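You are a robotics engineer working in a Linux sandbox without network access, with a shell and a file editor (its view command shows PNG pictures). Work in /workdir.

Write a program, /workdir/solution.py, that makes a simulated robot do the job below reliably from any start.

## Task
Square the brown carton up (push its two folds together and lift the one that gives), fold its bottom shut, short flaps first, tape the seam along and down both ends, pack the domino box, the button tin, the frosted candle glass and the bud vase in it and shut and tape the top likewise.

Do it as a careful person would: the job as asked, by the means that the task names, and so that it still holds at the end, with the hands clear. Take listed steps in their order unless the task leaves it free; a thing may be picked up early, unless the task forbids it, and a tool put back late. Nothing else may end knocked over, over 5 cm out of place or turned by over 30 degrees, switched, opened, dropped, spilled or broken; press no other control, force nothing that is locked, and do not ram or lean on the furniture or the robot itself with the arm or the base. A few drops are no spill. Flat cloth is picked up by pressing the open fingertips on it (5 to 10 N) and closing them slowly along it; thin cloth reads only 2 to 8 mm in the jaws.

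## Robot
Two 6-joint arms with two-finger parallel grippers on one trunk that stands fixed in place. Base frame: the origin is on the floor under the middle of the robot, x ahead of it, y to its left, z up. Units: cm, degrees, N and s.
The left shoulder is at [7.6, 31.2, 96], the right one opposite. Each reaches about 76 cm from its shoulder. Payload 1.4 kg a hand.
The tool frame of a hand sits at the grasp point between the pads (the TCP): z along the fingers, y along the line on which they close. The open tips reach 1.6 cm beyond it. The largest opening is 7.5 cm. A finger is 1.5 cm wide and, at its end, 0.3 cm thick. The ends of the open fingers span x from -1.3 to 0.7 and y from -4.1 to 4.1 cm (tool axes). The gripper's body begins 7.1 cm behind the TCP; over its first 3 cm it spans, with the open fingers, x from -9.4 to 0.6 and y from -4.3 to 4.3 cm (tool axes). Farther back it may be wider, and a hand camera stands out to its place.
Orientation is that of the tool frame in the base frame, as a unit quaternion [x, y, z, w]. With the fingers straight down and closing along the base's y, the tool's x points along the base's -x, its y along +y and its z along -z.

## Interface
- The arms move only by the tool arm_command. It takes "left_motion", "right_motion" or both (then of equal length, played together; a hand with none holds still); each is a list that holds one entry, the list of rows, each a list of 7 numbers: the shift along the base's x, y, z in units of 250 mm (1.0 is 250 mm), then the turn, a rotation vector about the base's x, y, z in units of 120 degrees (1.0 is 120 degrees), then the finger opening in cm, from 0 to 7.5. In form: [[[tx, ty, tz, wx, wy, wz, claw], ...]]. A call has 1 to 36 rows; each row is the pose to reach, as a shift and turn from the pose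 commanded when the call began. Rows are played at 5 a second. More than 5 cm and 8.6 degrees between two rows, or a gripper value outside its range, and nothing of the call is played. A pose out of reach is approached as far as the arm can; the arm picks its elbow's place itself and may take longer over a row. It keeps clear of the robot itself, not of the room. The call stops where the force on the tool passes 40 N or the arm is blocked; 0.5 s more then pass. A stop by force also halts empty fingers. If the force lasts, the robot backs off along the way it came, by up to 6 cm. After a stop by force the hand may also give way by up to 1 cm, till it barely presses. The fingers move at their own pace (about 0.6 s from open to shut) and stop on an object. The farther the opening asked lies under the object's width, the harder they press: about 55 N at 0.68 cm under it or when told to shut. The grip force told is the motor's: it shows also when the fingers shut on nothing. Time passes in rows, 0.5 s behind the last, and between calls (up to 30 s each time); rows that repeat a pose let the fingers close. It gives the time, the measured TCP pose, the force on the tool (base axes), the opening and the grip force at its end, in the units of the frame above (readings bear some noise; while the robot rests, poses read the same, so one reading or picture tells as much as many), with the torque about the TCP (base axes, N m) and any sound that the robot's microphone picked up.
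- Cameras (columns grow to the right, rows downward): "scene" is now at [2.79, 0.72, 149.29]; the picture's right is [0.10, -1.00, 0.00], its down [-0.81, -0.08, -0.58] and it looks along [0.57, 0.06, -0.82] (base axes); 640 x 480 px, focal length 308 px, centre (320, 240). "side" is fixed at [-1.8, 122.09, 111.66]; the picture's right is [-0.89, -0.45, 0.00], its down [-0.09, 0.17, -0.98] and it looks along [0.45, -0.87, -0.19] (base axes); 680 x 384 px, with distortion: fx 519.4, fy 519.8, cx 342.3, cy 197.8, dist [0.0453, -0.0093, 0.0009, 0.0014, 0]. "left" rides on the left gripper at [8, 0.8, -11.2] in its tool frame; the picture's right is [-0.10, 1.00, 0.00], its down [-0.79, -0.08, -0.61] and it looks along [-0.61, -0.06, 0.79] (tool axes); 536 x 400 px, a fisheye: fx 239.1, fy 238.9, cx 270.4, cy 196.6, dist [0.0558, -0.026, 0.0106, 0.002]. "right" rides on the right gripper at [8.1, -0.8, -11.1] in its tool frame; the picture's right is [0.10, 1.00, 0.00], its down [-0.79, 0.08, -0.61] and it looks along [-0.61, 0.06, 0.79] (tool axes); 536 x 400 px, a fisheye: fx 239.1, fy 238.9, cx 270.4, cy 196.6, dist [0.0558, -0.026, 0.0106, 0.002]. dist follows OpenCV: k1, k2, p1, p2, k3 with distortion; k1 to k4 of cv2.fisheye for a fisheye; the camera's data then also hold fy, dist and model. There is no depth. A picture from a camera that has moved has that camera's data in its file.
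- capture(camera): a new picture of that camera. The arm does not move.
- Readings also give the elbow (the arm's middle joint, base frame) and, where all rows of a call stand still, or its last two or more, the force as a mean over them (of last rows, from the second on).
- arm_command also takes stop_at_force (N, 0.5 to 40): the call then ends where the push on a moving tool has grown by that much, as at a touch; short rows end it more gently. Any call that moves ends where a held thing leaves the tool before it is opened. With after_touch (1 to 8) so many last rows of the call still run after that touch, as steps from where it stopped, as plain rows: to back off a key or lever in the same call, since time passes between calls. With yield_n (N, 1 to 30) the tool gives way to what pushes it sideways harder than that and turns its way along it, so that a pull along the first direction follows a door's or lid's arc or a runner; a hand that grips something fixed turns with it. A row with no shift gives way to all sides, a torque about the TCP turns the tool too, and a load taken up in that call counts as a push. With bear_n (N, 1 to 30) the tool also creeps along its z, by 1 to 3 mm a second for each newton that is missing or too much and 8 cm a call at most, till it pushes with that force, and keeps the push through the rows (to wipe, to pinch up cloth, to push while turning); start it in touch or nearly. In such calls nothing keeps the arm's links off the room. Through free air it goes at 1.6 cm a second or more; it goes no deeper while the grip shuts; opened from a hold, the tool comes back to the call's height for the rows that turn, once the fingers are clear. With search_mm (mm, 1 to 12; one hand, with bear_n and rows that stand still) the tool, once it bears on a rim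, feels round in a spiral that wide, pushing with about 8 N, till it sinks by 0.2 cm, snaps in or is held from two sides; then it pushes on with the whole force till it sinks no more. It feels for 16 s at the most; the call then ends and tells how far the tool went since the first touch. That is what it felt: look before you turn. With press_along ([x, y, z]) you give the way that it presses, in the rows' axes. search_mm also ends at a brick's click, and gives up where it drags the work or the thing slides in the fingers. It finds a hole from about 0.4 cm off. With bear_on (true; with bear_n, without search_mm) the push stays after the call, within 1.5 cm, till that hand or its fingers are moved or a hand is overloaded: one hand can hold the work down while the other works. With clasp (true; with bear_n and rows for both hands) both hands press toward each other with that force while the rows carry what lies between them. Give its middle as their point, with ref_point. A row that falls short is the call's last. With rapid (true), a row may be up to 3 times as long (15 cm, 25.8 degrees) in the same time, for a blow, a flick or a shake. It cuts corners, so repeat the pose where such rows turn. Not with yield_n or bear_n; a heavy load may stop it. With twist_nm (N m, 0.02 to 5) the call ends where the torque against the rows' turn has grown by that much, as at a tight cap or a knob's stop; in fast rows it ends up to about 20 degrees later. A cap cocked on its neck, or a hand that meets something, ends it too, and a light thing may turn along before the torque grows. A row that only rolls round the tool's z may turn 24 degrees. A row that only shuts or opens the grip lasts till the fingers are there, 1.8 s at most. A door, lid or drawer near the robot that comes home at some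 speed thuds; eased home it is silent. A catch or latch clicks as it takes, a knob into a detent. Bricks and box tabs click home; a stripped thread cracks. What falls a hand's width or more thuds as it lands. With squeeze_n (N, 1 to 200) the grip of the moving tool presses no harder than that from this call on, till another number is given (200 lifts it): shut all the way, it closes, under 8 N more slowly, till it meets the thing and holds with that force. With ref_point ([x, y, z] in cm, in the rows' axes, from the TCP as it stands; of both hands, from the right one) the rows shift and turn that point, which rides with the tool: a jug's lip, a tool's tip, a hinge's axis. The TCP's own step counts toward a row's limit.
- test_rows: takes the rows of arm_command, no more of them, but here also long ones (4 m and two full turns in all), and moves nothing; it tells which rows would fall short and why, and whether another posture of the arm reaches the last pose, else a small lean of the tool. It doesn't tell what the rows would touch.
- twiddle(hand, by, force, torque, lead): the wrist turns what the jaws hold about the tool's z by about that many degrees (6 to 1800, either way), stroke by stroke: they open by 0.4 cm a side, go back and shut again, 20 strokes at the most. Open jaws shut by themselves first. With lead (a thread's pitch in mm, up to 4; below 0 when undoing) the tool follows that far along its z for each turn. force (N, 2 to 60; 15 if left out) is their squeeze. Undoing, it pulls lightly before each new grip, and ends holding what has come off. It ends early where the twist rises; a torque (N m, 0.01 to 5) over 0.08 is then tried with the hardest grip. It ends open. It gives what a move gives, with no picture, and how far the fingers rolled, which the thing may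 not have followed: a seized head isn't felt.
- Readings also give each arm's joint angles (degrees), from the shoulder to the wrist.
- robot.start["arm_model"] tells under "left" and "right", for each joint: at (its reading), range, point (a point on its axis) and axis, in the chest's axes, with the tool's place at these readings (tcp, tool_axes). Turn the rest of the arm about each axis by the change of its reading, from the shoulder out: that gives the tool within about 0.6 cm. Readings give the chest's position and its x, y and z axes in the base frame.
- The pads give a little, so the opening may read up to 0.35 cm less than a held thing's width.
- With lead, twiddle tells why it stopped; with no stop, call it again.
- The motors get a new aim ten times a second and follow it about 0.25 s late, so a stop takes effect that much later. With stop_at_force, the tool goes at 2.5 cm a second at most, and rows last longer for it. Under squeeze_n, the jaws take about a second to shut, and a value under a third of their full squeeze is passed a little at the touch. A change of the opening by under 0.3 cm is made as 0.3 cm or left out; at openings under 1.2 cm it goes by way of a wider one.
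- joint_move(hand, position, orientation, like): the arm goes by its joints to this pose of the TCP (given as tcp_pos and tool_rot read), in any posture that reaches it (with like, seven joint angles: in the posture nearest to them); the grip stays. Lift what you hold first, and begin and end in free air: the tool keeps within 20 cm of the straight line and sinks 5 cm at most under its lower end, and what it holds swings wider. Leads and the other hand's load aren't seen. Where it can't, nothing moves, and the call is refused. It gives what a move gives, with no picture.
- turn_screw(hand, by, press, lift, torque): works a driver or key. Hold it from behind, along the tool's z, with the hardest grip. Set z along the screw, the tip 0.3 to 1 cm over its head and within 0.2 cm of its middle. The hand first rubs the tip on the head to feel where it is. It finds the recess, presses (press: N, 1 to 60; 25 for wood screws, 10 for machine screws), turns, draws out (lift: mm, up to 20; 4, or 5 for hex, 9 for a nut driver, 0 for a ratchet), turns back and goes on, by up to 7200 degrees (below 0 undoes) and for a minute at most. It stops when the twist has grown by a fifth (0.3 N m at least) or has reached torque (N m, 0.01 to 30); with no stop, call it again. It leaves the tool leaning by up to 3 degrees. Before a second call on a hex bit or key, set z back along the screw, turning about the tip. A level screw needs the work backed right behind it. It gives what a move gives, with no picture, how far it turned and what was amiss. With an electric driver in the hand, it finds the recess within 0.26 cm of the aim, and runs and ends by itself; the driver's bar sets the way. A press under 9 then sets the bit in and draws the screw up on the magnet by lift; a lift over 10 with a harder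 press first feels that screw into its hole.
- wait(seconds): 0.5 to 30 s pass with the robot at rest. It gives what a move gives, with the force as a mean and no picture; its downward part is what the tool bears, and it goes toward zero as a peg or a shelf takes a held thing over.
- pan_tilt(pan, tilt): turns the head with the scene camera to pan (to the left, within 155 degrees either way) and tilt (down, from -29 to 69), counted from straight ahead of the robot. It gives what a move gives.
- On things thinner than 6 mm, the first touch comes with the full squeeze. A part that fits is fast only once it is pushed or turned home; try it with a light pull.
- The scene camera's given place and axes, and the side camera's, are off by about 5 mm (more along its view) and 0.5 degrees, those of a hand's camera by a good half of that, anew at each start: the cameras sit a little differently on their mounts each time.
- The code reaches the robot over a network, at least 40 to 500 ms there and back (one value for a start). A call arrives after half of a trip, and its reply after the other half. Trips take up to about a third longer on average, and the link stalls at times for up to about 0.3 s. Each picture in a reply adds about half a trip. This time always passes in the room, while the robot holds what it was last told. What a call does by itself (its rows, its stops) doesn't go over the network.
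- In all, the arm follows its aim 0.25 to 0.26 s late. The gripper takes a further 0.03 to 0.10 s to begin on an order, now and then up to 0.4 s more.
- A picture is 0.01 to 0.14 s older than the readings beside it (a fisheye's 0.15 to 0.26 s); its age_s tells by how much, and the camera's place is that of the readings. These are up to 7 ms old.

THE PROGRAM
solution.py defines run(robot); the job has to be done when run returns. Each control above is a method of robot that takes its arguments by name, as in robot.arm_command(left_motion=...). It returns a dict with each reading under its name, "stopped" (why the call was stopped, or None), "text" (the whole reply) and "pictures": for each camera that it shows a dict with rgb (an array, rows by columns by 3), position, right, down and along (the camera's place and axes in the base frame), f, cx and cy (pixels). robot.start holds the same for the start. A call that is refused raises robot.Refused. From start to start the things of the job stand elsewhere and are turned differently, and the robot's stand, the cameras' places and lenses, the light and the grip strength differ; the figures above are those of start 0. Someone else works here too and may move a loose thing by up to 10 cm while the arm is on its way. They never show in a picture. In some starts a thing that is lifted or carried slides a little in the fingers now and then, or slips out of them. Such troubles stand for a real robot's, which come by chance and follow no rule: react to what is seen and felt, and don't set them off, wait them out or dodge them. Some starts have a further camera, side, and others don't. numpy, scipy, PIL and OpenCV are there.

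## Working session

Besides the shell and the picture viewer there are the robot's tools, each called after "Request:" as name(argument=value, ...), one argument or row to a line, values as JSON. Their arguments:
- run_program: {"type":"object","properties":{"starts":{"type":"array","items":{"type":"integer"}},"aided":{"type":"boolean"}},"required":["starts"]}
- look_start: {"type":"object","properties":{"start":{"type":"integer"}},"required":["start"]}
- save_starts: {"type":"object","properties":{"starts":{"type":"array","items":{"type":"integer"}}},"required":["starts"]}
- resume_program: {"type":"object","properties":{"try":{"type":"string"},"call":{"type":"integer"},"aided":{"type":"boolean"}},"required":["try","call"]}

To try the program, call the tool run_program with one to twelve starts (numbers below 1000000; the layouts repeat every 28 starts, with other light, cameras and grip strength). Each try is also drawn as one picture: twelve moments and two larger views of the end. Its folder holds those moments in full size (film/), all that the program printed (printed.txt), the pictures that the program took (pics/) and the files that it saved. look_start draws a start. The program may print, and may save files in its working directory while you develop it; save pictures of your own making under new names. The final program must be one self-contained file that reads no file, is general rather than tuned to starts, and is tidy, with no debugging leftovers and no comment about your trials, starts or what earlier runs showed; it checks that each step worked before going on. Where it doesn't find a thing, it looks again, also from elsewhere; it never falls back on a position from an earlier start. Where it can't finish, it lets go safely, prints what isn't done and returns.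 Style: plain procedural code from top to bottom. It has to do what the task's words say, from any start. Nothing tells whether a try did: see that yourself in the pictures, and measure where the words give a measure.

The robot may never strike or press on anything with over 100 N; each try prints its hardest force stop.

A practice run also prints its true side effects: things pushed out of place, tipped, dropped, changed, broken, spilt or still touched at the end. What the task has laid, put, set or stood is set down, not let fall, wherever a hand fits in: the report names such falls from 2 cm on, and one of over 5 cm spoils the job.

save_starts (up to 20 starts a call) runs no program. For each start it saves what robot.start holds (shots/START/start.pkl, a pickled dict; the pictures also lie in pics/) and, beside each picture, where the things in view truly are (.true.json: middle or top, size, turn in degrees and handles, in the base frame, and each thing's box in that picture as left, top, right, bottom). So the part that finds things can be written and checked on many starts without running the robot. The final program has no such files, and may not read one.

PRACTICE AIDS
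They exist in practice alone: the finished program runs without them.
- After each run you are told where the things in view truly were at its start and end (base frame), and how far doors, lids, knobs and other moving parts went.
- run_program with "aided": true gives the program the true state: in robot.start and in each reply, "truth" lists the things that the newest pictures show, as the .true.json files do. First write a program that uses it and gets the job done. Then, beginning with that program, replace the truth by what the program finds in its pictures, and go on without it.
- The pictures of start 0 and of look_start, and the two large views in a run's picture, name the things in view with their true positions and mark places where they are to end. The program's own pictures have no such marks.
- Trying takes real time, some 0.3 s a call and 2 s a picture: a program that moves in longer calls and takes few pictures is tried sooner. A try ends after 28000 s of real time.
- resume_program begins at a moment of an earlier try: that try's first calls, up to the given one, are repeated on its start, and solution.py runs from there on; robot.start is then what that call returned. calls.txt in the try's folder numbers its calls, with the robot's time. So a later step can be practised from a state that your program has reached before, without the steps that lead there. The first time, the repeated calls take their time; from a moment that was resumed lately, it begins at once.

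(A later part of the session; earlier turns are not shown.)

```bash
cd /workdir && cat src/35_hands* src/40_carton*
```

```text
# ---------------------------------------------------------------- taking things and setting them down

# For each thing: the hands that can pack it; its grip for that (height, way beyond its middle, lean); its place in the carton.
THINGS = {
    'domino box': dict(hands=('left', 'right'), height=2.6, beyond=3.9, lean=24, place=(3.9, -0.3)),
    'button tin': dict(hands=('left', 'right'), height=2.6, beyond=3.2, lean=20, place=(-3.8, -0.3)),
    'bud vase': dict(hands=('right',), height=6.8, beyond=0.0, lean=48, place=(2.7, 9.1)),
    'frosted candle glass': dict(hands=('right',), height=4.6, beyond=0.0, lean=45, place=(-2.7, 7.8)),
}
# The width that the fingers read, their squeeze, the weight, and how far ahead of the thing's middle that bears.
HANDLING = {
    'domino box': (4.85, 30, 1.8, 0), 'button tin': (5.05, 30, 1.0, 0), 'bud vase': (2.55, 30, 1.0, 0),
    'frosted candle glass': (5.25, 30, 1.0, 0), 'tape gun': (2.1, 200, 5.5, 3),
}
CARRY = 101.0
TRIED = {}      # where each thing lay when a hand last went for it


def hover(hand, p, R, width):
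    """A pose at carrying height over p, drawn in toward the shoulder as far as the arm's reach asks."""
    p = vec(*p[:2], max(CARRY, p[2]))
    inward = unit(vec(6, 30 * SIDE[hand], p[2]) - p)
    for _ in range(20):
        if joints_for(hand, p, R)[0][2] > 40:
            break
        p = p + inward
    return p, reachable(hand, p, R), width


def rise(hand, width):
    """Lifts the hand straight up, and on to carrying height."""
    p, R, _ = AIM[hand]
    move(**{hand: (p + 3 * Z, R, width)}, speed=8)
    move(**{hand: [(p + 9 * Z, reachable(hand, p + 9 * Z, R), width), hover(hand, p + 9 * Z, R, width)]}, speed=15)


def seen_aside(hand, name):
    """How far the hand's camera sees a thing off its place, square to the line of sight; None if it is not there."""
    pic = picture(hand)
    claim(pic, parts_of('leaflet'))
    shows, (middle, turn) = fit_thing(pic, name, WORLD[name], reach=5)
    off = vec(*(middle - WORLD[name][0][:2]), 0)
    sight = unit(vec(*middle, TABLE + SIZE[name][2] / 2) - pic['position'])
    aside = unit(pose(hand)[1][:, 1] * vec(1, 1, 0))
    aside = aside * (off @ aside) if name == 'tape gun' else off - sight * (off @ sight)
    print('hand sees', name, shows * 10, off, turn - WORLD[name][1], aside)
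    there = shows > 0.12 and np.linalg.norm(aside) < 2.8 and np.linalg.norm(off) < 5.5 and abs(turn - WORLD[name][1]) < 16
    return aside if there else None


def take(hand, name, p, R):
    """Takes hold of a thing. The hand's camera has to see it there, unless it has lain there since the last try."""
    (middle, turn), (width, squeeze, weight, ahead) = WORLD[name], HANDLING[name]
    before, TRIED[name] = TRIED.get(name, vec(0, 0)), middle[:2]
    over = vec(*p[:2], TABLE + SIZE[name][2] + 3)
    move(**{hand: swing(hand, hover(hand, p, R, 7.5)) + [(over + 2 * Z, R, 7.5), (over, R, 7.5)]})
    aside = seen_aside(hand, name)
    if aside is None and np.linalg.norm(before - middle[:2]) > 1:
        raise Trouble(f'the {name} is not where it was')
    aside = 0 * Z if aside is None else 0.6 * aside
    move(**{hand: [(over + aside - Z, R, 7.5), (p + aside, R, 7.5)]}, speed=6)
    grip(hand, 0, squeeze)
    print('width', name, opening(hand) * 10); tell(name)
    if abs(opening(hand) - width) > 0.7:
        raise Trouble(f'the {name} was missed')
    TAKEN[hand] = (p + aside, R)
    LOAD[hand] = (weight, R.T @ (vec(*middle[:2], p[2]) + ahead * rot(Z, turn) @ X - p))


def let_go(hand, width):
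    """Takes the push off a thing that has been set down, and opens the fingers."""
    p, R, _ = AIM[hand]
    LOAD[hand] = EMPTY
    move(**{hand: (vec(*p[:2], max(p[2], pose(hand)[0][2] - 0.3)), R, 0)})
    grip(hand, width)


def lower(hand, p, R):
    """Lowers the thing in the hand the last bit, lets go when the table bears it, and rises."""
    move(**{hand: (p + 4 * Z, R, 0)}, speed=10, turn=30)
    move(**{hand: (p - 0.2 * Z, R, 0)}, speed=4)
    let_go(hand, 7.5)
    rise(hand, 7.5)


def set_down(hand, p, R):
    move(**{hand: swing(hand, hover(hand, p, R, 0)) + [(p + 9 * Z, reachable(hand, p + 9 * Z, R), 0)]}, speed=15, turn=35)
    lower(hand, p, R)


def withdraw():
    """After a mishap: backs both hands off, puts back what one of them still carries, and takes them out to the sides."""
    ways = {}
    for hand in SIDE:
        LOAD[hand] = LOAD[hand] if opening(hand) > 1.2 else EMPTY
        (p, R), empty = pose(hand), LOAD[hand] is EMPTY
        width, back = min(opening(hand) + 2.2, 7.5) * empty, p + 2 * Z - 2.5 * R[:, 2]
        top = hover(hand, vec(*back[:2], 104 if empty else min(p[2] + 14, 116)), R, width)
        ways[hand] = [(p, R, AIM[hand][2])] + [(p, R, width)] * 4 + [(back, R, width), (vec(*back[:2], (back[2] + top[0][2]) / 2), R, width), top]
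    move(**ways, speed=10)
    for hand in SIDE:
        if LOAD[hand] is not EMPTY:
            set_down(hand, *TAKEN[hand])
    rest('left', 'right')


# ---------------------------------------------------------------- making up the carton

def drag(middle, to, spin):
    """Presses on the flat carton with both hands and slides it over the table. A hand that trails pulls harder."""
    def spot(hand, f):
        return middle + f * (to - middle) + rot(Z, (f - 0.5) * spin) @ Y * 10 * SIDE[hand] + Z

    def hand_at(hand, f, up=0.0, push=0 * Z):
        outward = spot(hand, f) - vec(6, 30 * SIDE[hand], TABLE + 1)
        return tips_at(hand, spot(hand, f) + up * Z, leaning(unit(outward), 8), 0, push)
    move(**{hand: swing(hand, hand_at(hand, 0, 16)) for hand in SIDE})
    move(**{hand: hand_at(hand, 0, 2.5) for hand in SIDE})
    move(**{hand: hand_at(hand, 0, 0, -6 * Z) for hand in SIDE}, speed=4)
    landed = {hand: fingertips(hand) - spot(hand, 0) for hand in SIDE}
    pull = {hand: capped(spot(hand, 1) - spot(hand, 0), 3) for hand in SIDE}
    for f in (0.25, 0.5, 0.75, 1, 1, 1):
        move(**{hand: hand_at(hand, f, 0, pull[hand] - 6.5 * Z) for hand in SIDE}, speed=7)
        for hand in SIDE:
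            pull[hand] = capped(pull[hand] + vec(0.9, 0.9, 0) * (spot(hand, f) + landed[hand] - fingertips(hand)), 6)
    move(**{hand: [hand_at(hand, 1, 0, -4 * Z), hand_at(hand, 1, 2), hand_at(hand, 1, 16)] for hand in SIDE}, speed=15)


def square_up(middle, A, widths):
    """Pushes the two folds together and lifts the right one, which gives.

    The lower finger of each hand rests on the table, so the opening sets the height at which the upper one meets
    its fold."""
    along = A[:, 1]
    R = {hand: A @ rot(X, -28 * SIDE[hand]) @ DOWN for hand in SIDE}
    width = dict(zip(SIDE, widths))

    def before(hand, up):
        return tips_at(hand, middle + SIDE[hand] * (20.5 + 0.44 * width[hand]) * along + up * Z, R[hand], width[hand])

    def pushing(hand, p, push):
        return (*loaded(hand, p, R[hand], push), width[hand])

    def arc(angle):
        return right + 15 * (along * (1 - cos(angle)) + Z * sin(angle))

    def squeeze(*steps):
        move(left=[pushing('left', left, -force * along - 5 * Z) for angle, force in steps],
             right=[pushing('right', arc(angle), force * unit(left - arc(angle))) for angle, force in steps], speed=7)
        angles()
    move(**{hand: swing(hand, before(hand, 17)) for hand in SIDE})
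    move(**{hand: before(hand, 2.4) for hand in SIDE})
    move(**{hand: before(hand, -0.4) for hand in SIDE}, speed=3)
    left, right = (pose(hand)[0] for hand in SIDE)
    move(left=pushing('left', left, -along - 5 * Z),
         right=[pushing('right', right + far * along, 2.5 * along - 3 * Z) for far in (0, 4.2)], speed=4)
    left, right = (vec(*pose(hand)[0][:2], p[2]) for hand, p in zip(SIDE, (left, right)))
    squeeze((0, 12), (3, 22), (10, 22), (16, 16), (24, 13))
    squeeze((32, 11), (44, 9), (56, 7), (70, 6), (84, 5))
    squeeze((70, 2), (55, 1), (42, 0))
    move(right=[shifted('right', 4 * Z - 3 * along), shifted('right', 9 * Z - 4 * along)],
         left=[before('left', 2), before('left', 17)], speed=12)


def pinch(hand, force):
    """Shuts the fingers on one layer of card."""
    width = grip(hand, 0, force); angles()
    if not 0.12 < width < 0.55:
        raise Trouble('a flap was missed')


def flap_grip(root, A, slope, lean=54):
    """The right hand's pose on the flap that points to the robot from root and rises by slope."""
    d = A @ rot(Y, slope) @ X
    return root - 5.0 * d, frame(d * cos(lean) + A[:, 1] * sin(lean), d)


def stand_up(root, A, end):
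    """Pinches the upper bottom flap of the lying carton and stands it bottom up. The hand keeps its hold.

    The wrist cannot come level with the flap, so the hand rises while it shuts and the carton tilts into its grip."""
    B, R = A @ rot(Y, 42), flap_grip(root, A, 42)[1]

    def under(ahead, up, width):
        return root + A @ vec(ahead - 7.5, 0, up) + B @ vec(2.8, 0, width / 2), R, width
    move(right=swing('right', under(-6, 9, 7.5)))
    move(right=[under(-5.5, 0.7, 7.5), under(0.3, 0.3, 7.5), under(0.3, 0.5, 4.4)], speed=7); angles()
    move(right=[under(1.5, 3.5, 3.2), under(2.7, 6.5, 2.2), under(4, 9.5, 0), under(5, 12.5, 0)], speed=8, squeeze_n=200); angles()
    pinch('right', 200)
    move(right=[(*flap_grip(vec(*root[:2], TABLE + 22), A, 65), 0), (*flap_grip(end + vec(-5, 0, 5), np.eye(3), 90), 0),
                (*flap_grip(end + vec(-1, 0, 3), np.eye(3), 95), 0)], speed=8, turn=30); angles()
    move(right=[(*flap_grip(end + by, np.eye(3), slope), 0) for by, slope in ((vec(-1, 0, 1), 97), (-0.3 * Z, 95))], speed=4); angles()


# ---------------------------------------------------------------- folding flaps

def hinge(mid, A, side):
    """The middle of an upper flap's crease, and the way out from it."""
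    return mid + A @ (side * vec(7.67, 11.17, 0)) + Z * (5.1 if side[0] else 4.7), A @ side


def astride(hand, root, out, toward, lean, width, up=5.0, roll=0.0, push=(0, 0, 0)):
    """The pose with a finger on either side of a standing flap, rolled inward about its crease."""
    Q = rot(np.cross(out, Z), roll)
    return tips_at(hand, root + up * Q[:, 2], Q @ leaning(toward, lean), width, push)


def facing(hand, root, out, inward, up, lean, sideways=0.0, down=0.0, width=4.0):
    """The pose of a hand that comes from outside a wall, with its fingertips so far inward and up from the crease."""
    return tips_at(hand, root - inward * out + up * Z, leaning(-out, lean), width, -sideways * out - down * Z)


def on_flap(hand, root, out, angle, lean, force, width=4.0):
    """The pose with the fingertips on a flap that is folded in by angle, pushing square to it."""
    c, s, slope = cos(angle), sin(angle), max(angle, 24)
    return facing(hand, root, out, 5.7 * s - 0.5 * c, 5.7 * c + 0.5 * s, lean, force * cos(slope), force * sin(slope), width)


def push_flap(hand, root, out, angle, goal, leans, backing):
    """Pushes a flap on from an angle to the goal: harder where it holds back, farther out where the fingertips slip.

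    The hand's lean goes from the first of the leans to the second; backing gives the other hand's pose for a force
    and its slope. Gives the force that was needed at the end."""
    force, slip = 3.0, 0.0
    for _ in range(24):
        ahead = angle + 12
        aim = root + slip * (Z * cos(angle) - out * sin(angle))
        move(**{hand: on_flap(hand, aim, out, ahead, np.interp(ahead, (42, 80), leans), force),
                OTHER[hand]: backing(force, max(ahead, 24))}, speed=6); angles()
        tip = fingertips(hand) - root
        angle, lever = bearing((tip[2], -tip @ out)) + 5, np.hypot(tip[2], tip @ out)
        force, slip = max(2.0, force + 0.13 * (ahead - angle)), np.clip(slip + 0.5 * (5.4 - lever), 0, 2)
        print('    push', angle, force, lever, slip)
        if force > 15 or lever < 2.5:
            break
        if angle > goal:
            return force
    raise Trouble('a flap is stuck')


def take_far_flap(root, A, end):
    """Pinches the far flap of the carton that stands bottom up, and slides it into place. The hand keeps its hold."""
    p, R = flap_grip(root, A, 90)
    ajar = p + 1.5 * A[:, 0]
    move(right=swing('right', (ajar + 8 * Z, R, 7.5)))
    move(right=[(ajar, R, 7.5), (p, R, 3)], speed=7)
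    pinch('right', 200)
    move(right=(*flap_grip(end, np.eye(3), 95), 0), speed=6, turn=25)


def bend_walls(mid, shear):
    """With the right hand still on the far flap: takes the near one, and bends the walls over so that they stay open.

    The left hand goes in at the flap's middle, where the tube is wide, and opens it as it slides toward the corner."""
    def holds(shear, force=0.0, width=0.0, along=6.0, lean=42, up=4.5):
        across, push = 7.67 * rot(Z, shear) @ X, force * rot(Z, shear) @ Y
        return dict(left=astride('left', mid - across + vec(0, along, 5.1), -X, -Y, lean, width, up, push=-push),
                    right=(*loaded('right', *flap_grip(mid + across + 4.9 * Z, np.eye(3), 96), push), 0))

    def go(*steps, **how):
        move(**{hand: [holds(*step)[hand] for step in steps] for hand in SIDE}, **how); angles()
    move(left=swing('left', holds(shear, 0, 7.5, -0.5, 25, 11)['left']))
    go((shear, 0, 7.5, -0.5, 25), speed=8)
    go((max(shear, -48), 0, 2.6, 0, 25), (-32, 0, 1.6, 4, 36), (-28, 0, 1.6), speed=6)
    pinch('left', 200)
    go((-25, 2), (-10, 3), (10, 4), (28, 5), (45, 5), speed=5)
    go((30, 2), (15, 0), (0, 0), speed=5)
    grip('left', 5)
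    move(left=holds(0, 0, 5, up=12)['left'], speed=10); angles()


def fold_first(mid, angle):
    """With the right hand still on the far flap: sets the walls square, and folds the left flap, which keeps them so.

    A flap that still stands is first rolled in between the long ones in a pinch. Then it is pushed near the held
    corner. If it jams, the right hand rocks the tube to and fro through its square shape."""
    sway = itertools.cycle((-1, 1))

    def anchor(slope, push=0.0):
        return (*loaded('right', *flap_grip(mid + vec(7.67, 0, 4.9), np.eye(3), slope), push * vec(-0.4, 0.5, 0)), 0)
    root, out = hinge(mid, np.eye(3), Y)
    if angle < 16:
        flap = ('left', root + 2.8 * X, out, X, 50)
        ajar = ('left', root + 2.8 * X + (1 - 3.75 * sin(angle)) * out, out, X, 50, 7.5)
        move(left=swing('left', astride(*ajar, up=12)), right=anchor(99))
        move(left=astride(*ajar), speed=10)
        move(left=[astride(*flap, 4), astride(*flap, 2)], speed=4)
        pinch('left', 40)
        for roll in (16, 26, 35, 43):
            move(left=astride(*flap, 0, roll=roll), speed=6, turn=25); angles()
            if np.linalg.norm(rotvec(pose('left')[1] @ AIM['left'][1].T)) > 4.5:
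                break
        move(left=[astride(*flap, width, up, 0.45 * roll) for width, up in ((0, 5), (4, 5), (4, 12))], speed=8); angles()
    corner = root + 2.8 * X
    move(left=swing('left', facing('left', corner, out, -1, 11, 42)) + [facing('left', corner, out, -1, 5.8, 42)], right=anchor(97))
    push_flap('left', corner, out, 8, 72, (43, 43), lambda force, _: anchor(97, force * next(sway) if force > 4.5 else 0))
    move(left=[on_flap('left', corner, out, 35, 42, 0), facing('left', corner, out, 1, 10, 40)], right=anchor(97), speed=10); angles()
    crease_down(mid - 2 * X, np.eye(3), left=135)
    grip('right', 4)
    move(right=shifted('right', vec(0, -5, 6)), speed=12)


def fold(hand, mid, A, side, lean=42):
    """Pushes a flap over with one hand while the other, at this lean, backs the opposite wall.

    Till the crease has given, the hand is kept upright, so that its sloping side bears on the flap's rim."""
    other, (root, out), wall = OTHER[hand], hinge(mid, A, side), hinge(mid, A, -side)

    def backing(force, slope=0.0):
        return facing(other, *wall, -0.5, -1.2, lean, force * cos(slope), width=6)
    above, beside = facing(other, *wall, -4.5, 11, lean, width=6), facing(other, *wall, -3, -1.2, lean, width=6)
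    move(**{hand: swing(hand, facing(hand, root, out, -6, 11, 25)), other: swing(other, above)})
    move(**{hand: facing(hand, root, out, -5.5, 5.6, 16), other: beside})
    move(**{hand: on_flap(hand, root, out, -20, 11, 0), other: backing(0.5)}, speed=6)
    force = push_flap(hand, root, out, -20, 68, (10, 37), backing)
    move(**{hand: on_flap(hand, root - 0.4 * out, out, 92, 38, max(8, force + 2.5)), other: backing(0.5)}, speed=6); angles()
    move(**{hand: [on_flap(hand, root, out, 50, 45, 0), facing(hand, root, out, -2, 11, 45)], other: [beside, above]}, speed=12)
    angles()


def crease_down(mid, A, **depths):
    """Each of the named hands bends the half folded short flap on its side so far down; bent far, it stays level."""
    flaps = {hand: (hand, *hinge(mid, A, SIDE[hand] * Y)) for hand in depths}
    down = ((35, 42, 0), (60, 40, 1), (80, 38, 3), (97, 36, 4), (115, 32, 4), (135, 26, 4))
    move(**{hand: swing(hand, facing(*flaps[hand], 1, 10, 40)) for hand in depths})
    move(**{hand: [on_flap(*flaps[hand], *step) for step in down if step[0] <= depths[hand]] for hand in depths}, speed=6); angles()
    for hand in depths:
        if depths[hand] > 135:
            move(**{hand: [on_flap(*flaps[hand], *step) for step in ((152, 15, 4), (depths[hand], 9, 4))]}, speed=6); angles()
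            move(**{hand: [on_flap(*flaps[hand], *step) for step in ((152, 15, 1), (130, 27, 1))]}, speed=10)
    move(**{hand: [on_flap(*flaps[hand], *step, 0) for step in ((min(depths[hand] * 0.8, 110), 32), (75, 36), (40, 40))]
            + [facing(*flaps[hand], -4, 12, 40)] for hand in depths}, speed=12); angles()


def turn_carton(mid, A, to, B):
    """Pinches the near long flap with the left hand, and slides and turns the carton over the table."""
    def on_way(f, width, up=5.0):
        Q = turned(f * rotvec(B @ A.T)) @ A
        root, out = hinge(mid + f * (to - mid), Q, -X)
        return astride('left', root + 4 * Q[:, 1], out, -Q[:, 1], 42, width, up)
    move(left=swing('left', on_way(0, 7, 11)))
    move(left=on_way(0, 7, 4), speed=8)
    pinch('left', 40)
    move(left=[on_way(f, 0, 4.2) for f in (0.25, 0.5, 0.75, 1)], speed=8, turn=25); angles()
    grip('left', 5); angles()
    move(left=on_way(1, 5, 12), speed=10)


def catch_short(mid, A):
    """Keeps the left flap down with one hand, and rolls the far flap in over it with the other."""
    short, (root, out) = ('left', *hinge(mid, A, Y)), hinge(mid, A, X)
    flap = ('right', root - 7.5 * A[:, 1], out, A[:, 1], 62)
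    move(left=swing('left', facing(*short, 1, 10, 45)), right=swing('right', astride(*flap, 7, 11)))
    move(left=[on_flap(*short, *step) for step in ((45, 48, 0), (75, 46, 1), (88, 45, 2))], right=astride(*flap, 7, 4.5), speed=7); angles()
    pinch('right', 200)
    for roll in (20, 40, 55, 64):
        move(right=astride(*flap, 0, 4.5, roll, push=-3 * Z - 2 * out), speed=6, turn=25); angles()
    move(right=[astride(*flap, 0, 4.5, 36), astride(*flap, 3, 4.5, 34), astride(*flap, 3, 12, 25)], speed=8); angles()
    move(left=[on_flap(*short, 60, 45, 0), facing(*short, -3, 11, 45)], speed=10); angles()
```

```bash
cd /workdir && cat src/42_turn* src/45_tape* 
```

```text
# ---------------------------------------------------------------- turning the carton over

def on_corner(hand, at, Q, pitch, gap, push):
    """The pose with the outer pad on a long wall, so far from the point at; the other finger is before the end wall."""
    s = SIDE[hand]
    B = Q @ rot(Y, pitch) @ rot(Z, -42 * s)
    R = frame(B[:, 0], -B[:, 2])
    tip = at + s * gap * Q[:, 1]
    p = tip - 1.6 * B[:, 0] - 3.0 * s * B[:, 1]
    return (*loaded(hand, p, R, push * (0.1 * Z - s * Q[:, 1]), R.T @ (tip - p)), 6.0)


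def steer(mid, A, to, B):
    """Takes the long walls of the folded carton between the hands' outer pads, and slides and turns it over the table."""
    def at(hand, f, up, gap, push):
        Q = turned(f * rotvec(B @ A.T)) @ A @ rot(Z, -90)
        return on_corner(hand, mid + f * (to - mid) + up * Z, Q, 70, gap, push)

    def go(*steps, **how):
        move(**{hand: [at(hand, *step) for step in steps] for hand in SIDE}, **how); body()
    move(**{hand: swing(hand, at(hand, 0, 15, 11, 0)) + [at(hand, 0, 7, 10.5, 0)] for hand in SIDE})
    go((0, 3.2, 10, 0), (0, 3.2, 7.9, 0), (0, 3.2, 7.9, 4), speed=5)
    go(*[(f, 3.2, 7.9, 4) for f in (0.25, 0.5, 0.75, 1, 1)], speed=6, turn=20)
    go((1, 3.2, 7.9, 0), (1, 3.6, 10, 0), (1, 15, 11, 0), speed=10)


def tip_over(mid, A, to):
    """Lifts the near end of the bottom-up carton between both hands, and stands the carton on its far end."""
    Q = A @ rot(Z, -90)
    ahead = Q[:, 0]

    def go(*steps, **how):
        move(**{hand: [on_corner(hand, at, Q, *step) for at, *step in steps] for hand in SIDE}, **how)
    start, end = mid - 7.3 * ahead + 0.5 * Z, vec(*to[:2], TABLE + 18.7)
    move(**{hand: swing(hand, on_corner(hand, start - 3 * ahead + 12 * Z, Q, 45, 11, 0)) for hand in SIDE})
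    go((start - 2.5 * ahead + 4 * Z, 25, 10, 0), speed=10)
    go((start - 2.3 * ahead + 0.5 * Z, 16, 9.7, 0), speed=6)
    go(*[(start + 0.5 * ahead, 14, gap, push) for gap, push in ((9, 0), (7.9, 0), (7.9, 4))], speed=4); body()
    for f, up in ((0.1, 4), (0.3, 7), (0.5, 8), (0.75, 6), (1, 2.5)):
        go((start + f * (end - start) + up * Z, 14 + 76 * f, 7.9, 4.5), speed=8, turn=25); body()
    go((end - 0.5 * Z, 90, 7.9, 4), speed=4); body()
    go((end, 90, 7.9, 0), (end + Z, 90, 10, 0), (end + 9 * Z, 70, 14, 0), speed=6); body()


def set_upright(root, A, to):
    """Pinches the upper short flap of the carton that stands on its end, and sets the carton on its bottom."""
    p, R = flap_grip(root, A, 8, 35)
    back = p - 7 * R[:, 2]
    move(right=swing('right', (back + 6 * Z, R, 7.5)))
    move(right=[(back + 0.5 * Z, R, 7.5), (p + 0.5 * Z, R, 7.5)], speed=8); body()
    pinch('right', 30); body()
    B, half = rot(Z, -90), rot(Z, (bearing(A[:, 0]) - 90) / 2)
    end = vec(*to[:2], TABLE + 10.05) + 11.17 * B[:, 0]
    steps = ((root + 5 * Z, A, 20), ((root + end) / 2 + 10 * Z, half, 60), (end + 6 * Z, B, 95))
    for step in steps:
        move(right=(*flap_grip(*step, 35), 0), speed=8, turn=30); body()
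    move(right=(*flap_grip(end - 0.4 * Z, B, 92, 35), 0), speed=4); body()
    grip('right', 4)
    move(right=shifted('right', 8 * Z), speed=10); body()


# ---------------------------------------------------------------- the tape gun

# Points in the gun's own axes: toward its nose, toward its roll, and up as it lies on the table.
HANDLE = vec(-5.3, -1.72, -0.7)
ROLLER = vec(14.1, -5.1, 0)
# The two holds on the gun: the point that is gripped, and the tool's axes.
CARRYING = (vec(-8.5, -1.72, -0.7), DOWN)
WORKING = (HANDLE, rot(Y, -10) @ DOWN @ rot(Z, 180))


def gun_grasp(place, point, axes):
    B = rot(Z, place[1])
    return vec(*place[0][:2], TABLE + 2.6) + B @ point, B @ axes


def gun_at(mid, A, spot, tilt, ahead=0.0, down=0.0, roller=ROLLER):
    """The pose with the roller at a spot (across, along, up) of the carton, pushing along the seam and down.

    Where the arm would be nearly stretched, the gun is tilted less."""
    for slope in tilt - np.arange(11):
        nose, roll = A @ vec(0, -cos(slope), -sin(slope)), A @ vec(0, -sin(slope), cos(slope))
        B = np.column_stack([nose, roll, np.cross(nose, roll)])
        p, R = mid + A @ spot + B @ (HANDLE - roller), B @ WORKING[1]
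        if joints_for('right', p, R)[0][2] > 48:
            break
    return (*loaded('right', p, R, ahead * A[:, 1] - down * Z, WORKING[1].T @ (roller - HANDLE)), 0)


def on_gun(points):
    """Where the arm's readings put these points of the gun in the hand."""
    p, R = pose('right')
    return p + (points - HANDLE) @ WORKING[1] @ R.T


def roller_astray(pic, A):
    """How far from where the arm's readings put it a picture shows the band of yellow tape under the roller."""
    band = on_gun(ROLLER + rounded((0.3, -2.4), (0.3, 2.4), middle=(0.85, -0.7)))
    view = zoomed(pic, band, 5, 220)
    yellow = np.clip(-6 * view['tints'][..., 1] - 2, -1, 1)

    def worth(off):
        inside = paint(view, [band + A @ vec(*off, 0)]) > 0
        return yellow[inside].sum() / max(inside.sum(), 1) - spill(yellow, inside) - 0.003 * np.linalg.norm(off) ** 3
    starts = itertools.product((-2, 0, 2), range(-3, 4))
    off, shows = max((climb(worth, start, vec(0.8, 0.8)) for start in starts), key=lambda found: found[1])
    print('roller', off, shows * 10)
    return vec(*off, 0) * (shows > 0.1)


def tape_missing(mid, A):
    """How many cm of the seam and of the near end show no tape."""
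    pic = picture('scene')
    line = [(0, along, 5.6) for along in np.arange(-10.5, 10.6, 0.5)] + [(0, 11.4, up) for up in np.arange(2, 4.6, 0.5)]
    pixels = project(pic, mid + (np.array(line)[:, None] + np.arange(-1.0, 1.1, 0.5)[:, None] * X) @ A.T).astype(np.float32)
    tape = cv2.remap(likeness(pic['tints'], 'orange').astype(np.float32), pixels[..., 0], pixels[..., 1], cv2.INTER_LINEAR)
    print('tape', ''.join('%d' % np.clip(5 * (v + 1), 0, 9) for v in tape.mean(1)))
    return 0.5 * (tape.mean(1) < 0.3).sum()


def tape(mid, A, strokes):
    """Holds the flaps shut and runs the gun up the far end, along the seam and down the near end.

    The stroke is added to strokes once the far end is taped. Before each edge the push is taken off, or the soft
    arm would fling the roller over it."""
    roller = ROLLER.copy()  # where the roller truly is in the gun's axes, as far as that has been seen and felt
    trim = np.zeros(3)      # how much farther the arm has to be sent to get it to a spot
    sounds = []

    def go(along, up, tilt, ahead=0.0, down=0.0, free=(0, 0)):
        spot, droop = vec(0, along, up), 3 * (roller - ROLLER)[1]
        sounds.append(move(right=gun_at(mid, A, spot + trim, tilt + droop, ahead, down, roller), speed=5, turn=20))
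        at = A.T @ (on_gun(roller) - mid)
        trim[:] = np.clip(trim + np.clip(spot - at, -2, 2) * vec(0.4, *free), -2.5, 2.5)
        roll_log((along, up, tilt, ahead, down), at, trim, sounds[-1] + ' ' + str(roller - ROLLER))
        if abs(at[0]) > 3 or (down > 3 and (at[2] < 4 or at[1] < along - 2.5)):
            raise Trouble('the roller has left the seam')
        return at

    def truly_off(by):
        roller[:] += WORKING[1] @ pose('right')[1].T @ A @ by

    def astride_seam(along, up, down, width, lean, ahead=0.0):
        return tips_at('left', mid + A @ vec(0, along, up), leaning(-A @ rot(Z, -24) @ Y, lean), width, ahead * A[:, 1] - down * Z)

    def beside_seam(across, up, down, lean, ahead=0.0):
        return tips_at('left', mid + A @ vec(across, -2, up), leaning(-A[:, 0], lean), 6, ahead * A[:, 1] - down * Z)

    # Shut the flaps, and see where the carton and the roller have got to.
    move(left=swing('left', astride_seam(5.5, 16, 0, 7.5, 34)))
    move(left=[astride_seam(5.5, *step) for step in ((9.5, 0, 7.5, 34), (7.5, 10, 7.5, 34), (6, 16, 6, 34), (6, 18, 5.5, 34, -1.5))], speed=6); angles()
    move(right=swing('right', gun_at(mid, A, vec(-14, -12, 12), 72)), speed=12, turn=30)
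    move(right=gun_at(mid, A, vec(-8.5, -12, 9), 77), speed=5)
    call('wait', seconds=1)
    pic = picture('scene')
    _, shows, numbers = fit_carton(pic, vec(*carton_numbers()[:4], 90, 90, 90, 90))
    print('held', shows * 10, numbers, numbers[:3] - carton_numbers()[:3])
    if shows < 0.5 or (numbers[4:6].min() < 75 and not strokes):
        raise Trouble('the flaps do not lie shut')
    expect(mid=numbers[:2], turn=numbers[2], flaps=[90, 90, 90, 90])
    mid, A = vec(*numbers[:2], mid[2]), rot(Z, numbers[2]); mark('aim')
    truly_off(roller_astray(pic, A) - (0.25, -0.5, 1.0)[len(strokes) % 3] * X)

    # The far end. Fresh tape is heard to rip off the roll; if it is not, the roller is too far to one side.
    go(-15, 8, 78)
    for dodge in (0, 1.1, -2.2):
        truly_off(dodge * X)
        go(-14.5, 0.4, 84)
        go(-14.5, -0.8, 84, free=(0, 0.6))
        sounds.clear()
        at, up = go(-12.6, -0.8, 84, 7), -0.8
        while at[2] < 3.5 and up < 8:
            up += 1.2 if at[2] < 1.5 else 0.7
            at = go(-12.6, up, 84, 7)
        if 'rip' in ''.join(sounds):
            break
        go(-13.5, up, 84)
    else:
        raise Trouble('the tape does not stick to the far end')
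    strokes.append(mid)
    up = min(up, at[2] + 0.5)
    at = go(-12.6, up, 83, 1.5)
    truly_off(np.clip(-12.3 - at[1], -1.5, 1) * (at[1] < -10.6) * Y)
    while at[2] < 5.8 and up < 12:
        up += 0.8
        at = go(-12.6, up, 83, 1.5)

    # The seam. Halfway, the left hand makes way for the gun.
    for _ in range(6):
        if go(-9.6, 6.9, 80, 0, 0.5, (0.5, 0))[1] > -10.3:
            break
    for along, tilt, down in ((-10.2, 77, 4), (-10.0, 75, 8), (-7.5, 73, 9)):
        go(along, 6.7, tilt, 0, down, (0.6, 0))
    move(left=astride_seam(6, 6, 14, 5.5, 47), speed=6, turn=20)
    at = go(-3, 6.7, 72, 0, 9, (0.6, 0))
    truly_off(vec(-0.15, 0, 6.5 - at[2])); mark('half')
    move(left=[astride_seam(7, 6, 0, 5.5, 47), astride_seam(8, 8.5, 0, 5.5, 47)], speed=8); angles()
    move(left=[shifted('left', 12 * A[:, 0], 6), beside_seam(13, 10, 0, 47)])
    move(left=[beside_seam(*step, 47) for step in ((6, 8, 0), (5.7, 6, 0), (5.7, 6, 17))], speed=6); angles()
    for along, tilt, down in ((3, 55, 9), (7, 46, 9), (10.2, 41, 8)):
        truly_off((6.5 - go(along, 6.7, tilt, 0, down, (0.6, 0))[2]) * Z)

    # The near end, with the left hand back by the seam, and a tilt that brings the blade to the tape.
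    move(left=[beside_seam(*step) for step in ((5.7, 6, 0, 47), (5.7, 8, 0, 47), (2, 8, 0, 34), (2, 6, 0, 34), (2, 6, 20, 34),
                                               (2, 6, 20, 34, 2.5))], speed=8); angles()
    go(11.0, 6.7, 40, 0, 3)
    truly_off(0.55 * X)
    for along, up in ((14.2, 6.9), (14.2, 3.8), (13.4, 3.4)):
        go(along, up, 38, free=(0.6, 0.6 * (up < 5)))
    for up, push in ((3.3, 3), (3.3, 7), (1.5, 7), (0.2, 7), (0.2, 7), (0.2, 7)):
        if go(12.6, up, 38 if up > 3 else 41, -push, 0, (0, 0.6))[2] < 0.7:
            break
    for tilt, push in ((46, 6), (51, 4.5), (55, 3)):
        if 'snap' not in ''.join(sounds).split('rip')[-1]:
            go(12.6, 0.3, tilt, -push)
    move(right=gun_at(mid, A, vec(0, 16, 2), 50, roller=roller), speed=5)
    move(right=[gun_at(mid, A, vec(0, 17, 13), 55), gun_at(mid, A, vec(-15, 9, 14), 48)], speed=12)
    move(left=[beside_seam(*step) for step in ((2, 6, 20, 34), (2, 6, 0, 34), (9, 15, 0, 47))], speed=8); angles()
```

```bash
cd /workdir && cat src/50_things* src/60_job*
```

```text
# ---------------------------------------------------------------- the things to pack

def footprint(name):
    """Balls that cover a thing's foot."""
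    (middle, axes, half) = block_of(name)
    return np.array([(*(middle + f * (half[0] - half[1] + 0.6) * axes[:, 0])[:2], TABLE, half[1]) for f in (-1, 0, 1)])


def grasp_pose(name, place, hold):
    """The hand's pose for a hold (way round, lean, way beyond the middle, skew, slant) of a thing at a place."""
    (middle, turn), (way, lean, beyond, skew, slant) = place, hold
    along = rot(Z, turn + way) @ X
    p = vec(*middle[:2], TABLE + THINGS[name]['height'] + abs(slant) / 35) + beyond * along
    return p, rot(along, slant) @ leaning(rot(Z, skew) @ along, lean)


def around(name, later=False):
    """The blocks that stand around a thing: now, or later when its turn to be packed has come."""
    gone = ['carton', 'tape gun'] + list(THINGS)[:list(THINGS).index(name)] if later else []
    come = [(vec(*PLACES['packing'], TABLE), np.eye(3), vec(9, 12.5, 18)), block_of('tape gun', PLACES['gun ready'])] if later else []
    return [block_of(other) for other in WORLD if other not in gone + [name]] + come + [side_wall()]


def ease(hand, p, R, blocks, width=7.5):
    """How much room, in cm, a pose leaves to the joints' ends and to everything around."""
    joints = min(room(hand, p, R), room(hand, p + 5 * Z, R) + 4) / 4
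    if joints < 0.5:
        return joints - 5
    fist = hand_balls(hand, p, R, width)
    balls = np.vstack([fist, arm_balls(hand, p, R)])
    gaps = [gap_to_block(balls, *block) for block in blocks]
    return min(2.5, joints, *gaps, (balls[:, 2] - balls[:, 3]).min() - TABLE + 1, gap_to_trunk(fist))


def best_holds(hand, name, place, holds, blocks):
    """The holds that will do, each behind its worth and its hand, the best first."""
    rated = [(ease(hand, *grasp_pose(name, place, hold), blocks), hold) for hold in holds]
    return sorted(((gap - abs(hold[1] - 35) / 100 - abs(hold[2]) / 20 - abs(hold[3]) / 15 - abs(hold[4]) / 8, hand, hold)
                   for gap, hold in rated if gap > 1), reverse=True)


def packing_holds(name, later=False):
    thing = THINGS[name]
    turns = itertools.product(range(-90, 91, 10), [0]) if is_round(name) else itertools.product((0, 180), (0, -12, 12))
    holds = [(way, thing['lean'], thing['beyond'], skew, 0) for way, skew in turns]
    return sorted((found for hand in thing['hands'] for found in best_holds(hand, name, WORLD[name], holds, around(name, later))),
                  reverse=True)


def any_holds(hand, name, place, blocks):
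    end = SIZE[name][0] / 2 - 2
    if is_round(name):
        holds = itertools.product(range(-90, 91, 15), (20, 35, 45, 52, 60), [0], [0], [0])
    else:
        holds = itertools.product((0, 180), (0, 15, 30, 42, 52), (0, -end, end), (0, -12, 12, -22, 22), (0, -14, 14))
    return best_holds(hand, name, place, holds, blocks)


def free_spots(name, zones):
    """Spots on the table that are clear of the zones and of all else, with their distance from the nearest."""
    blocks = zones + around(name)
    spots = []
    for x, y in itertools.product(np.arange(28, 70, 3.0), np.arange(-56, 57, 3.0)):
        ball = vec(x, y, TABLE + 0.5, SIZE[name][0] / 2)[None]
        gap = min(*(gap_to_block(ball, *block) for block in blocks), inside_table(ball[0]) - ball[0, 3] - 2)
        if gap > 2 and min(np.hypot(x - 6, y - 30), np.hypot(x - 6, y + 30)) < 63:
            spots.append((min(gap, 6), vec(x, y)))
    return spots


def plan_shift(name, zones, handy_only):
    """A hand, a hold and a new place for a thing; if may be, one where it can be taken for packing."""
    thing, plans = THINGS[name], []
    spots, now, later = free_spots(name, zones), around(name), around(name, True)
    for hand in SIDE:
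        holds, packer = any_holds(hand, name, WORLD[name], now), hand if hand in thing['hands'] else OTHER[hand]
        for (worth, _, hold), (gap, spot) in itertools.product(holds[:1] + holds[1:9:3], spots):
            outward = bearing(spot - vec(6, 30 * SIDE[packer]))
            for swivel in (0, -25, 25):
                place = (spot, outward + swivel - hold[0])
                there = ease(hand, *grasp_pose(name, place, (*hold[:3], 0, 0)), now)
                if there > 1.2:
                    handy = ease(packer, *grasp_pose(name, place, (hold[0], thing['lean'], thing['beyond'], 0, 0)), later)
                    far = np.linalg.norm(spot - WORLD[name][0][:2])
                    use = min(handy, 2) if handy > 1.5 else -np.linalg.norm(spot - vec(6, 30 * SIDE[packer])) / 3
                    if handy > 1.5 or not handy_only:
                        plans.append((worth + there + use + gap / 3 - far / 40 - abs(swivel) / 100, hand, hold, place))
    return max(plans, key=lambda plan: plan[0])[1:] if plans else None


def shift(name, zones, handy_only=False):
    """Puts a thing where it is out of the zones and handy. Tells whether there was a way to take hold of it."""
    plan = plan_shift(name, zones, handy_only)
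    print('plan', name, plan)
    if plan:
        hand, hold, place = plan
        take(hand, name, *grasp_pose(name, WORLD[name], hold))
        rise(hand, 0)
        set_down(hand, *grasp_pose(name, place, (*hold[:3], 0, 0)))
        WORLD[name] = (place[0], 0 if is_round(name) else place[1])
        rest(hand)
    return bool(plan)


def plan_draw(name):
    """A hand, its axes and a way along which a flat thing can be drawn to where it can be gripped."""
    (middle, turn), blocks, plans = WORLD[name], around(name), []
    top = vec(*middle[:2], TABLE + SIZE[name][2])
    for heading in range(75, 286, 15):
        for far in range(2, 25, 2):
            way = far * rot(Z, heading) @ X
            if min(gap_to_block(footprint(name) + vec(*way, 0), *block) for block in blocks) < 0.9:
                break
            holds = [any_holds(hand, name, (top + way, turn), blocks)[:1] for hand in SIDE] if far % 4 == 0 else []
            plans += [(worth - far / 8, way) for found in holds for worth, *_ in found]
    for _, way in sorted(plans, key=lambda plan: -plan[0]):
        poses = []
        for hand, lean, roll in itertools.product(SIDE, (35, 45, 55), (-90, 0, 90)):
            R = leaning(unit(top - vec(6, 30 * SIDE[hand], top[2])), lean) @ rot(Z, roll)
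            poses.append((min(ease(hand, top + f * way - 1.5 * R[:, 2], R, blocks, 0) for f in (0, 0.5, 1)) - lean / 200, hand, R))
        gap, hand, R = max(poses, key=lambda one: one[0])
        if gap > 1:
            return hand, R, way
    return None


def draw_nearer(name):
    """Presses on a flat thing that cannot be gripped where it lies, and slides it over the table."""
    plan = None if is_round(name) else plan_draw(name)
    print('draw', name, plan)
    if plan:
        hand, R, way = plan
        top = vec(*WORLD[name][0][:2], TABLE + SIZE[name][2])

        def on(f, up, down=0.0):
            return tips_at(hand, top + f * way + up * Z, R, 0, down * (0.4 * unit(way) * (f > 0) - Z))
        move(**{hand: swing(hand, hover(hand, *on(0, 0))) + [on(0, 7), on(0, 2)]})
        move(**{hand: on(0, 0, 4)}, speed=3)
        move(**{hand: [on(0.1, 0, 4), on(1, 0, 4)]}, speed=5)
        move(**{hand: on(1, 1)}, speed=8)
        rise(hand, 0)
        rest(hand)
        WORLD[name] = (top + way, WORLD[name][1])
    return bool(plan)


def free_up(name, zones):
    """For a thing that no hand can grip: moves off its nearest neighbour, or else slides it to a better place."""
    middle = WORLD[name][0][:2]
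    if any(any_holds(hand, name, WORLD[name], around(name)) for hand in SIDE):
        return False
    near = (vec(*middle, TABLE) - 3 * X, np.eye(3), vec(14, 14, 5))
    apart = sorted((np.linalg.norm(WORLD[other][0][:2] - middle), other) for other in THINGS if other in WORLD and other != name)
    return any(shift(other, zones + [near]) for far, other in apart if far < 13) or draw_nearer(name)


def put_in(hand, name, mid, A):
    """Sets the thing in the hand down in the carton, close to the wall; where it lands on something, closer still.

    The hand goes in and out through the middle of the opening."""
    thing = THINGS[name]
    spot = A @ vec(*thing['place'], 0)
    ahead, width = -SIDE[hand] * A[:, 1], opening(hand) + 0.9
    slant = rot(A[:, 1], -np.sign(thing['place'][0]) * 12)
    R = slant @ leaning(ahead, thing['lean'])
    p = vec(*mid[:2], TABLE + 1.15 + thing['height']) + spot + thing['beyond'] * ahead
    entry = vec(*mid[:2], p[2]) + (2.2 + thing['lean'] / 12) * ahead + 0.35 * thing['place'][0] * A[:, 0]
    top = vec(*entry[:2], TABLE + 19.5 + thing['height'])
    move(**{hand: swing(hand, (top + 2 * Z, R, 0)) + [(top, R, 0)]}, speed=15)
    angles(); tell(name)
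    move(**{hand: [(entry + 12 * Z, R, 0), (entry + 6 * Z, R, 0), (p + 4 * Z, R, 0)]}, speed=8)
    for _ in range(3):
        angles(); tell(name)
        move(**{hand: (p - 0.7 * Z, R, 0)}, speed=4)
        angles(); tell(name)
        if pose(hand)[0][2] < p[2] + 1.7:
            break
        move(**{hand: [(p + 4.7 * Z, R, 0), (p + 4.7 * Z + 1.2 * unit(spot), R, 0)]}, speed=6)
        p = p + 1.2 * unit(spot)
    else:
        move(**{hand: [(entry + 7 * Z, R, 0), (top, R, 0)]}, speed=8)
        raise Trouble(f'the {name} does not go down to the bottom of the carton')
    del WORLD[name]
    PACKED.append(name)
    let_go(hand, width)
    move(**{hand: [(p + 3.5 * slant[:, 2], R, width), (entry + 7 * Z, R, width), (top, R, width)]}, speed=8)
    angles(); tell(name)


# ---------------------------------------------------------------- the job

def choose_places():
    """Places for the work on the carton: within both arms' reach, on the table, and clear of the shakers."""
    (ahead, beside), flat, nearest = WORLD['tall shaker'][0][:2], CARTON['mid'], EDGES['near']
    folding = vec(max(42.0, nearest + 9.5), min(-3.5, beside - 21))
    PLACES.update(flat=vec(np.clip(flat[0], max(43.5, nearest + 11.5), np.clip(nearest + 28, 45, 48)), beside - 34.5, TABLE),
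                  folding=folding, packing=vec(max(43.0, folding[0]), folding[1]))
    for end, least, across in (('bottom', 46.0, min(0.0, beside - np.interp(ahead, (33, 39), (30.5, 20)))), ('top', nearest + 13, min(2.0, beside - 20))):
        PLACES[end] = vec(max(least, 6 + np.sqrt(49 ** 2 - (across + 30) ** 2)), across)


def gun_ease(place, hold):
    return ease('right', *gun_grasp(place, *hold), [side_wall()])


def gun_place(turns, *holds):
    """A place for the gun, as far right as the wall and the wrist allow for these holds."""
    ahead = max(32.0, EDGES['near'] + 12)
    for aside, turn in itertools.product(np.arange(13, 24, 0.5), turns):
        middle = vec(ahead, EDGES['right'] + aside, 0) - rot(Z, turn) @ HANDLE
        if min(gun_ease((middle, turn + off), hold) for hold in holds for off in (-6, 3)) > 1.2:
            return middle[:2], turn
    raise Trouble('there is no place for the tape gun')


def work_zones():
    """Blocks on the table that the carton and the hands are going to sweep."""
    start, turn, goal = vec(*CARTON['mid'][:2], TABLE), CARTON['turn'], PLACES['flat']
    zones = [(start + f * (goal - start), rot(Z, (1 - f) * turn), vec(12.6, 18.7, 5)) for f in np.arange(1, 7) / 6]
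    return zones + [(goal + 3.5 * X, np.eye(3), vec(8, 29, 5)), (vec(45.5, PLACES['folding'][1] + 1, TABLE), np.eye(3), vec(13, 17.5, 5)),
                    block_of('tape gun', PLACES['gun ready'])]


# Each of the following steps looks first. It tells that its work is done, or else it does the next part of it.

def survey():
    rest('left', 'right')
    call('pan_tilt', pan=0, tilt=55)
    look_for('carton', 'tape gun', 'tall shaker')
    choose_places(); print(PLACES)
    calibrate()
    EDGES.clear()
    look_for('carton', 'tape gun', *THINGS)
    PLACES.update({'gun aside': gun_place([5], CARRYING), 'gun ready': gun_place(range(10, 60, 2), CARRYING, WORKING)}); print(PLACES['gun aside'], PLACES['gun ready'])
    return True


def move_gun(place):
    """Lays the tape gun at one of its places. If it has come to lie a little askew there, the hand aims off the other way."""
    look_for('tape gun')
    middle, turn = found = WORLD['tape gun']
    to = PLACES.get(place, found)
    askew = wrap(turn - to[1])
    there = np.linalg.norm(middle[:2] - to[0][:2]) < 3 and abs(askew) < 15
    if there and (place != 'gun ready' or gun_ease(found, WORKING) > -0.5):
        return True
    take('right', 'tape gun', *gun_grasp(found, *CARRYING))
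    PLACES.setdefault('gun home', found)
    move(right=shifted('right', 4 * Z), speed=6)
    lower('right', *gun_grasp((to[0], to[1] - np.clip(askew, -10, 10) * there), *CARRYING))
    WORLD['tape gun'] = to
    rest('right')


def make_room():
    """Takes the things out of the way, as far as that can be done."""
    see_carton()
    look()
    zones = work_zones()
    in_the_way = [name for name in THINGS if min(gap_to_block(footprint(name), *zone) for zone in zones) < 1]
    return not (any(shift(name, zones) for name in in_the_way) or any(free_up(name, zones) for name in in_the_way))


def place_flat():
    mid, _ = see_carton()
    off, turn = PLACES['flat'][:2] - mid[:2], wrap(CARTON['turn'])
    if -2.5 < off[0] < 1.5 and abs(off[1]) < 1.5 and abs(turn) < 6:
        return True
    part = min(1.0, 38 / max(abs(turn), 1))
    to = vec(*(mid[:2] + part * off), TABLE)
    expect(mid=to, turn=turn * (1 - part))
    drag(vec(*mid[:2], TABLE), to, -part * turn)
    rest('left', 'right')


def prepare(name):
    """While the carton is still flat: puts a thing where it can be taken for packing, as far as that can be done."""
    look_for(name)
    return packing_holds(name, later=True) or not (shift(name, work_zones(), handy_only=True) or free_up(name, work_zones()))


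def open_carton(widths):
    """Squares the flat carton up, stands it bottom up, and folds the first short flap, which keeps it square."""
    mid, A = see_carton()
    shear, goal = CARTON['shear'], vec(*PLACES['folding'], TABLE + 12.6)
    across = 7.67 * rot(Z, shear) @ X
    if CARTON['stance'] is STANDING:
        if abs(shear) < 15 and CARTON['flaps'][2] > 55:
            return True
        take_far_flap(mid + A @ across + 5.1 * Z, A, goal + across + 5.1 * Z)
    elif shear > -70 and np.abs(mid - PLACES['flat'])[:2].max() < 7 and abs(wrap(CARTON['turn'])) < 20:
        expect(stance=STANDING, mid=goal, turn=0.0)
        stand_up(mid + A @ (LYING @ across - 5.1 * X), A, goal + across + 5.1 * Z)
    else:
        if place_flat():
            expect(mid=mid + 2 * A[:, 1], shear=-55.0)
            square_up(vec(*mid[:2], TABLE), A, next(widths))
            rest('left', 'right')
        return False
    expect(mid=goal, turn=0.0, shear=-5.0)
    if shear < -20:
        bend_walls(goal, shear); mark('bent')
    expect(shear=-2.0, flaps=[0, 0, 75, 0])
    fold_first(goal, CARTON['flaps'][2])
    rest('left', 'right')


def in_place(mid, A, place, turn, slack, bring=turn_carton):
    """Tells whether the standing carton is at a place, within so many cm and degrees. If not, it is brought there.

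    A flap and the arm give before the carton slides, so a short pull on a flap aims beyond the place."""
    off, askew = place - mid[:2], wrap(turn - CARTON['turn'])
    if np.linalg.norm(off) < slack[0] and abs(askew) < slack[1]:
        return True
    expect(mid=place, turn=turn)
    beyond = bring is turn_carton and abs(askew) < 25
    bring(mid, A, vec(*(place + beyond * capped(off, 1.8)), mid[2]), rot(Z, turn + beyond * np.clip(askew / 2, -3, 3)))
    rest('left', 'right')
    return False


def shut_short_flaps():
    """Folds the short flaps in. At the top, things are under the left one, so a long flap has to keep it down."""
    mid, A = see_carton()
    (far, near, left, right), top = CARTON['flaps'], CARTON['shut']
    if min(left, right) > 70:
        return True
    if not in_place(mid, A, PLACES['packing' if top else 'folding'], 0.0, (4.5, 13)):
        return False
    if left < 25:
        expect(flaps=[far, near, 50, right])
        fold('left', mid, A, Y)
    elif right < 25:
        expect(flaps=[far, near, left, 50])
        fold('right', mid, A, -Y, 30)
    elif right < 70 or not top:
        expect(flaps=[far, near, 55 if top else 90, 90])
        crease_down(mid, A, left=97 if top else 165, right=165)
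    else:
        expect(flaps=[28, near, 86, 86])
        catch_short(mid, A)
    rest('left', 'right')


def shut_long_flaps(folded):
    mid, A = see_carton()
    flaps, top = list(CARTON['flaps']), CARTON['shut']
    sides = [side for side in ((0, 1) if top else (1, 0)) if side not in folded or (flaps[side] < 43 and folded.count(side) < 3)]
    if not sides:
        return True
    if not folded and not in_place(mid, A, PLACES['top' if top else 'bottom'], TAPING, (3, 8)):
        return False
    flaps[sides[0]] = 48
    expect(flaps=flaps)
    fold(('left', 'right')[sides[0]], mid, A, (X, -X)[sides[0]])
    folded.append(sides[0])
    rest('left', 'right')


def seal(strokes):
    """Tapes the flaps shut. While the tape leaves a gap, one more stroke is made a little to the side."""
    mid, A = see_carton()
    if strokes and min(CARTON['flaps'][:2]) > 70 and tape_missing(mid, A) < 1:
        return True
    if len(strokes) < 5 and in_place(mid, A, PLACES['top' if CARTON['shut'] else 'bottom'], TAPING, (3.5, 5), steer) and move_gun('gun ready'):
        take('right', 'tape gun', *gun_grasp(WORLD['tape gun'], *WORKING))
        move(right=shifted('right', 4 * Z), speed=6)
        move(right=shifted('right', 18 * Z), speed=12)
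        tape(*see_carton(), strokes)
        set_down('right', *TAKEN['right'])
        rest('left', 'right')


def turn_over():
    mid, A = see_carton()
    if CARTON['stance'] is ON_END:
        expect(stance=STANDING, mid=PLACES['packing'], turn=0.0)
        set_upright(mid + 11.17 * Z - 4.7 * A[:, 0], A, PLACES['packing'])
    elif CARTON['shut']:
        return in_place(mid, A, PLACES['packing'], 0.0, (3.5, 10))
    elif in_place(mid, A, vec(48.5, PLACES['folding'][1] + 1), 88.0, (2.5, 7.5), steer):
        expect(stance=ON_END, shut=True, mid=PLACES['folding'] + vec(2, 2.5), turn=CARTON['turn'] - 90, flaps=[0, 0, 0, 0])
        tip_over(mid, A, PLACES['folding'] + vec(2, 2.5))
    rest('left', 'right')


def pack(name):
    mid, A = see_carton()
    if name in PACKED or not in_place(mid, A, PLACES['packing'], 0.0, (4.5, 13)):
        return name in PACKED
    look_for(name)
    holds = packing_holds(name)
    print('pack hold', holds[:1])
    if holds:
        _, hand, hold = holds[0]
        take(hand, name, *grasp_pose(name, WORLD[name], hold))
        rise(hand, 0)
        put_in(hand, name, mid, A)
        rest(hand)
    elif not (shift(name, []) or free_up(name, [])):
        raise Trouble(f'there is no way to take hold of the {name}')


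def insist(tries, step, *arguments):
    """Repeats a step till it finds its work done, and tells whether it did. After a mishap the hands let go first."""
    mishap = False
    for number in range(tries + 1):
        try:
            if mishap:
                withdraw()
            mishap = False
            if number < tries and step(*arguments):
                return True
        except Trouble as trouble:
            print('Trouble:', trouble)
            mishap = True
    return False


def run(robot):
    dev_begin(robot)
    widths = itertools.cycle(((0.4, 1.3), (0.4, 1.05), (0.4, 1.55), (0.0, 1.3), (0.7, 1.3)))
    work = [('finding the things', 3, survey),
            ('laying the tape gun aside', 6, move_gun, 'gun aside'),
            ('making room', 12, make_room),
            ('sliding the flat carton into place', 8, place_flat),
            *[(f'laying the {name} ready', 6, prepare, name) for name in THINGS],
            ('making room', 6, make_room),
            ('squaring the carton up', 14, open_carton, widths),
            ('folding the short bottom flaps', 8, shut_short_flaps),
            ('folding the long bottom flaps', 10, shut_long_flaps, []),
            ('taping the bottom', 11, seal, []),
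            ('turning the carton over', 11, turn_over),
            *[(f'packing the {name}', 9, pack, name) for name in THINGS],
            ('folding the short top flaps', 10, shut_short_flaps),
            ('folding the long top flaps', 10, shut_long_flaps, []),
            ('taping the top', 11, seal, [])]
    while work and insist(*work[0][1:]):
        del work[0]
    undone = [task[0] for task in work]
    if not insist(6, move_gun, 'gun home'):
        undone.append('putting the tape gun back')
    print('Not done: ' + ', '.join(undone) if undone else 'The carton is packed and taped shut.')
```

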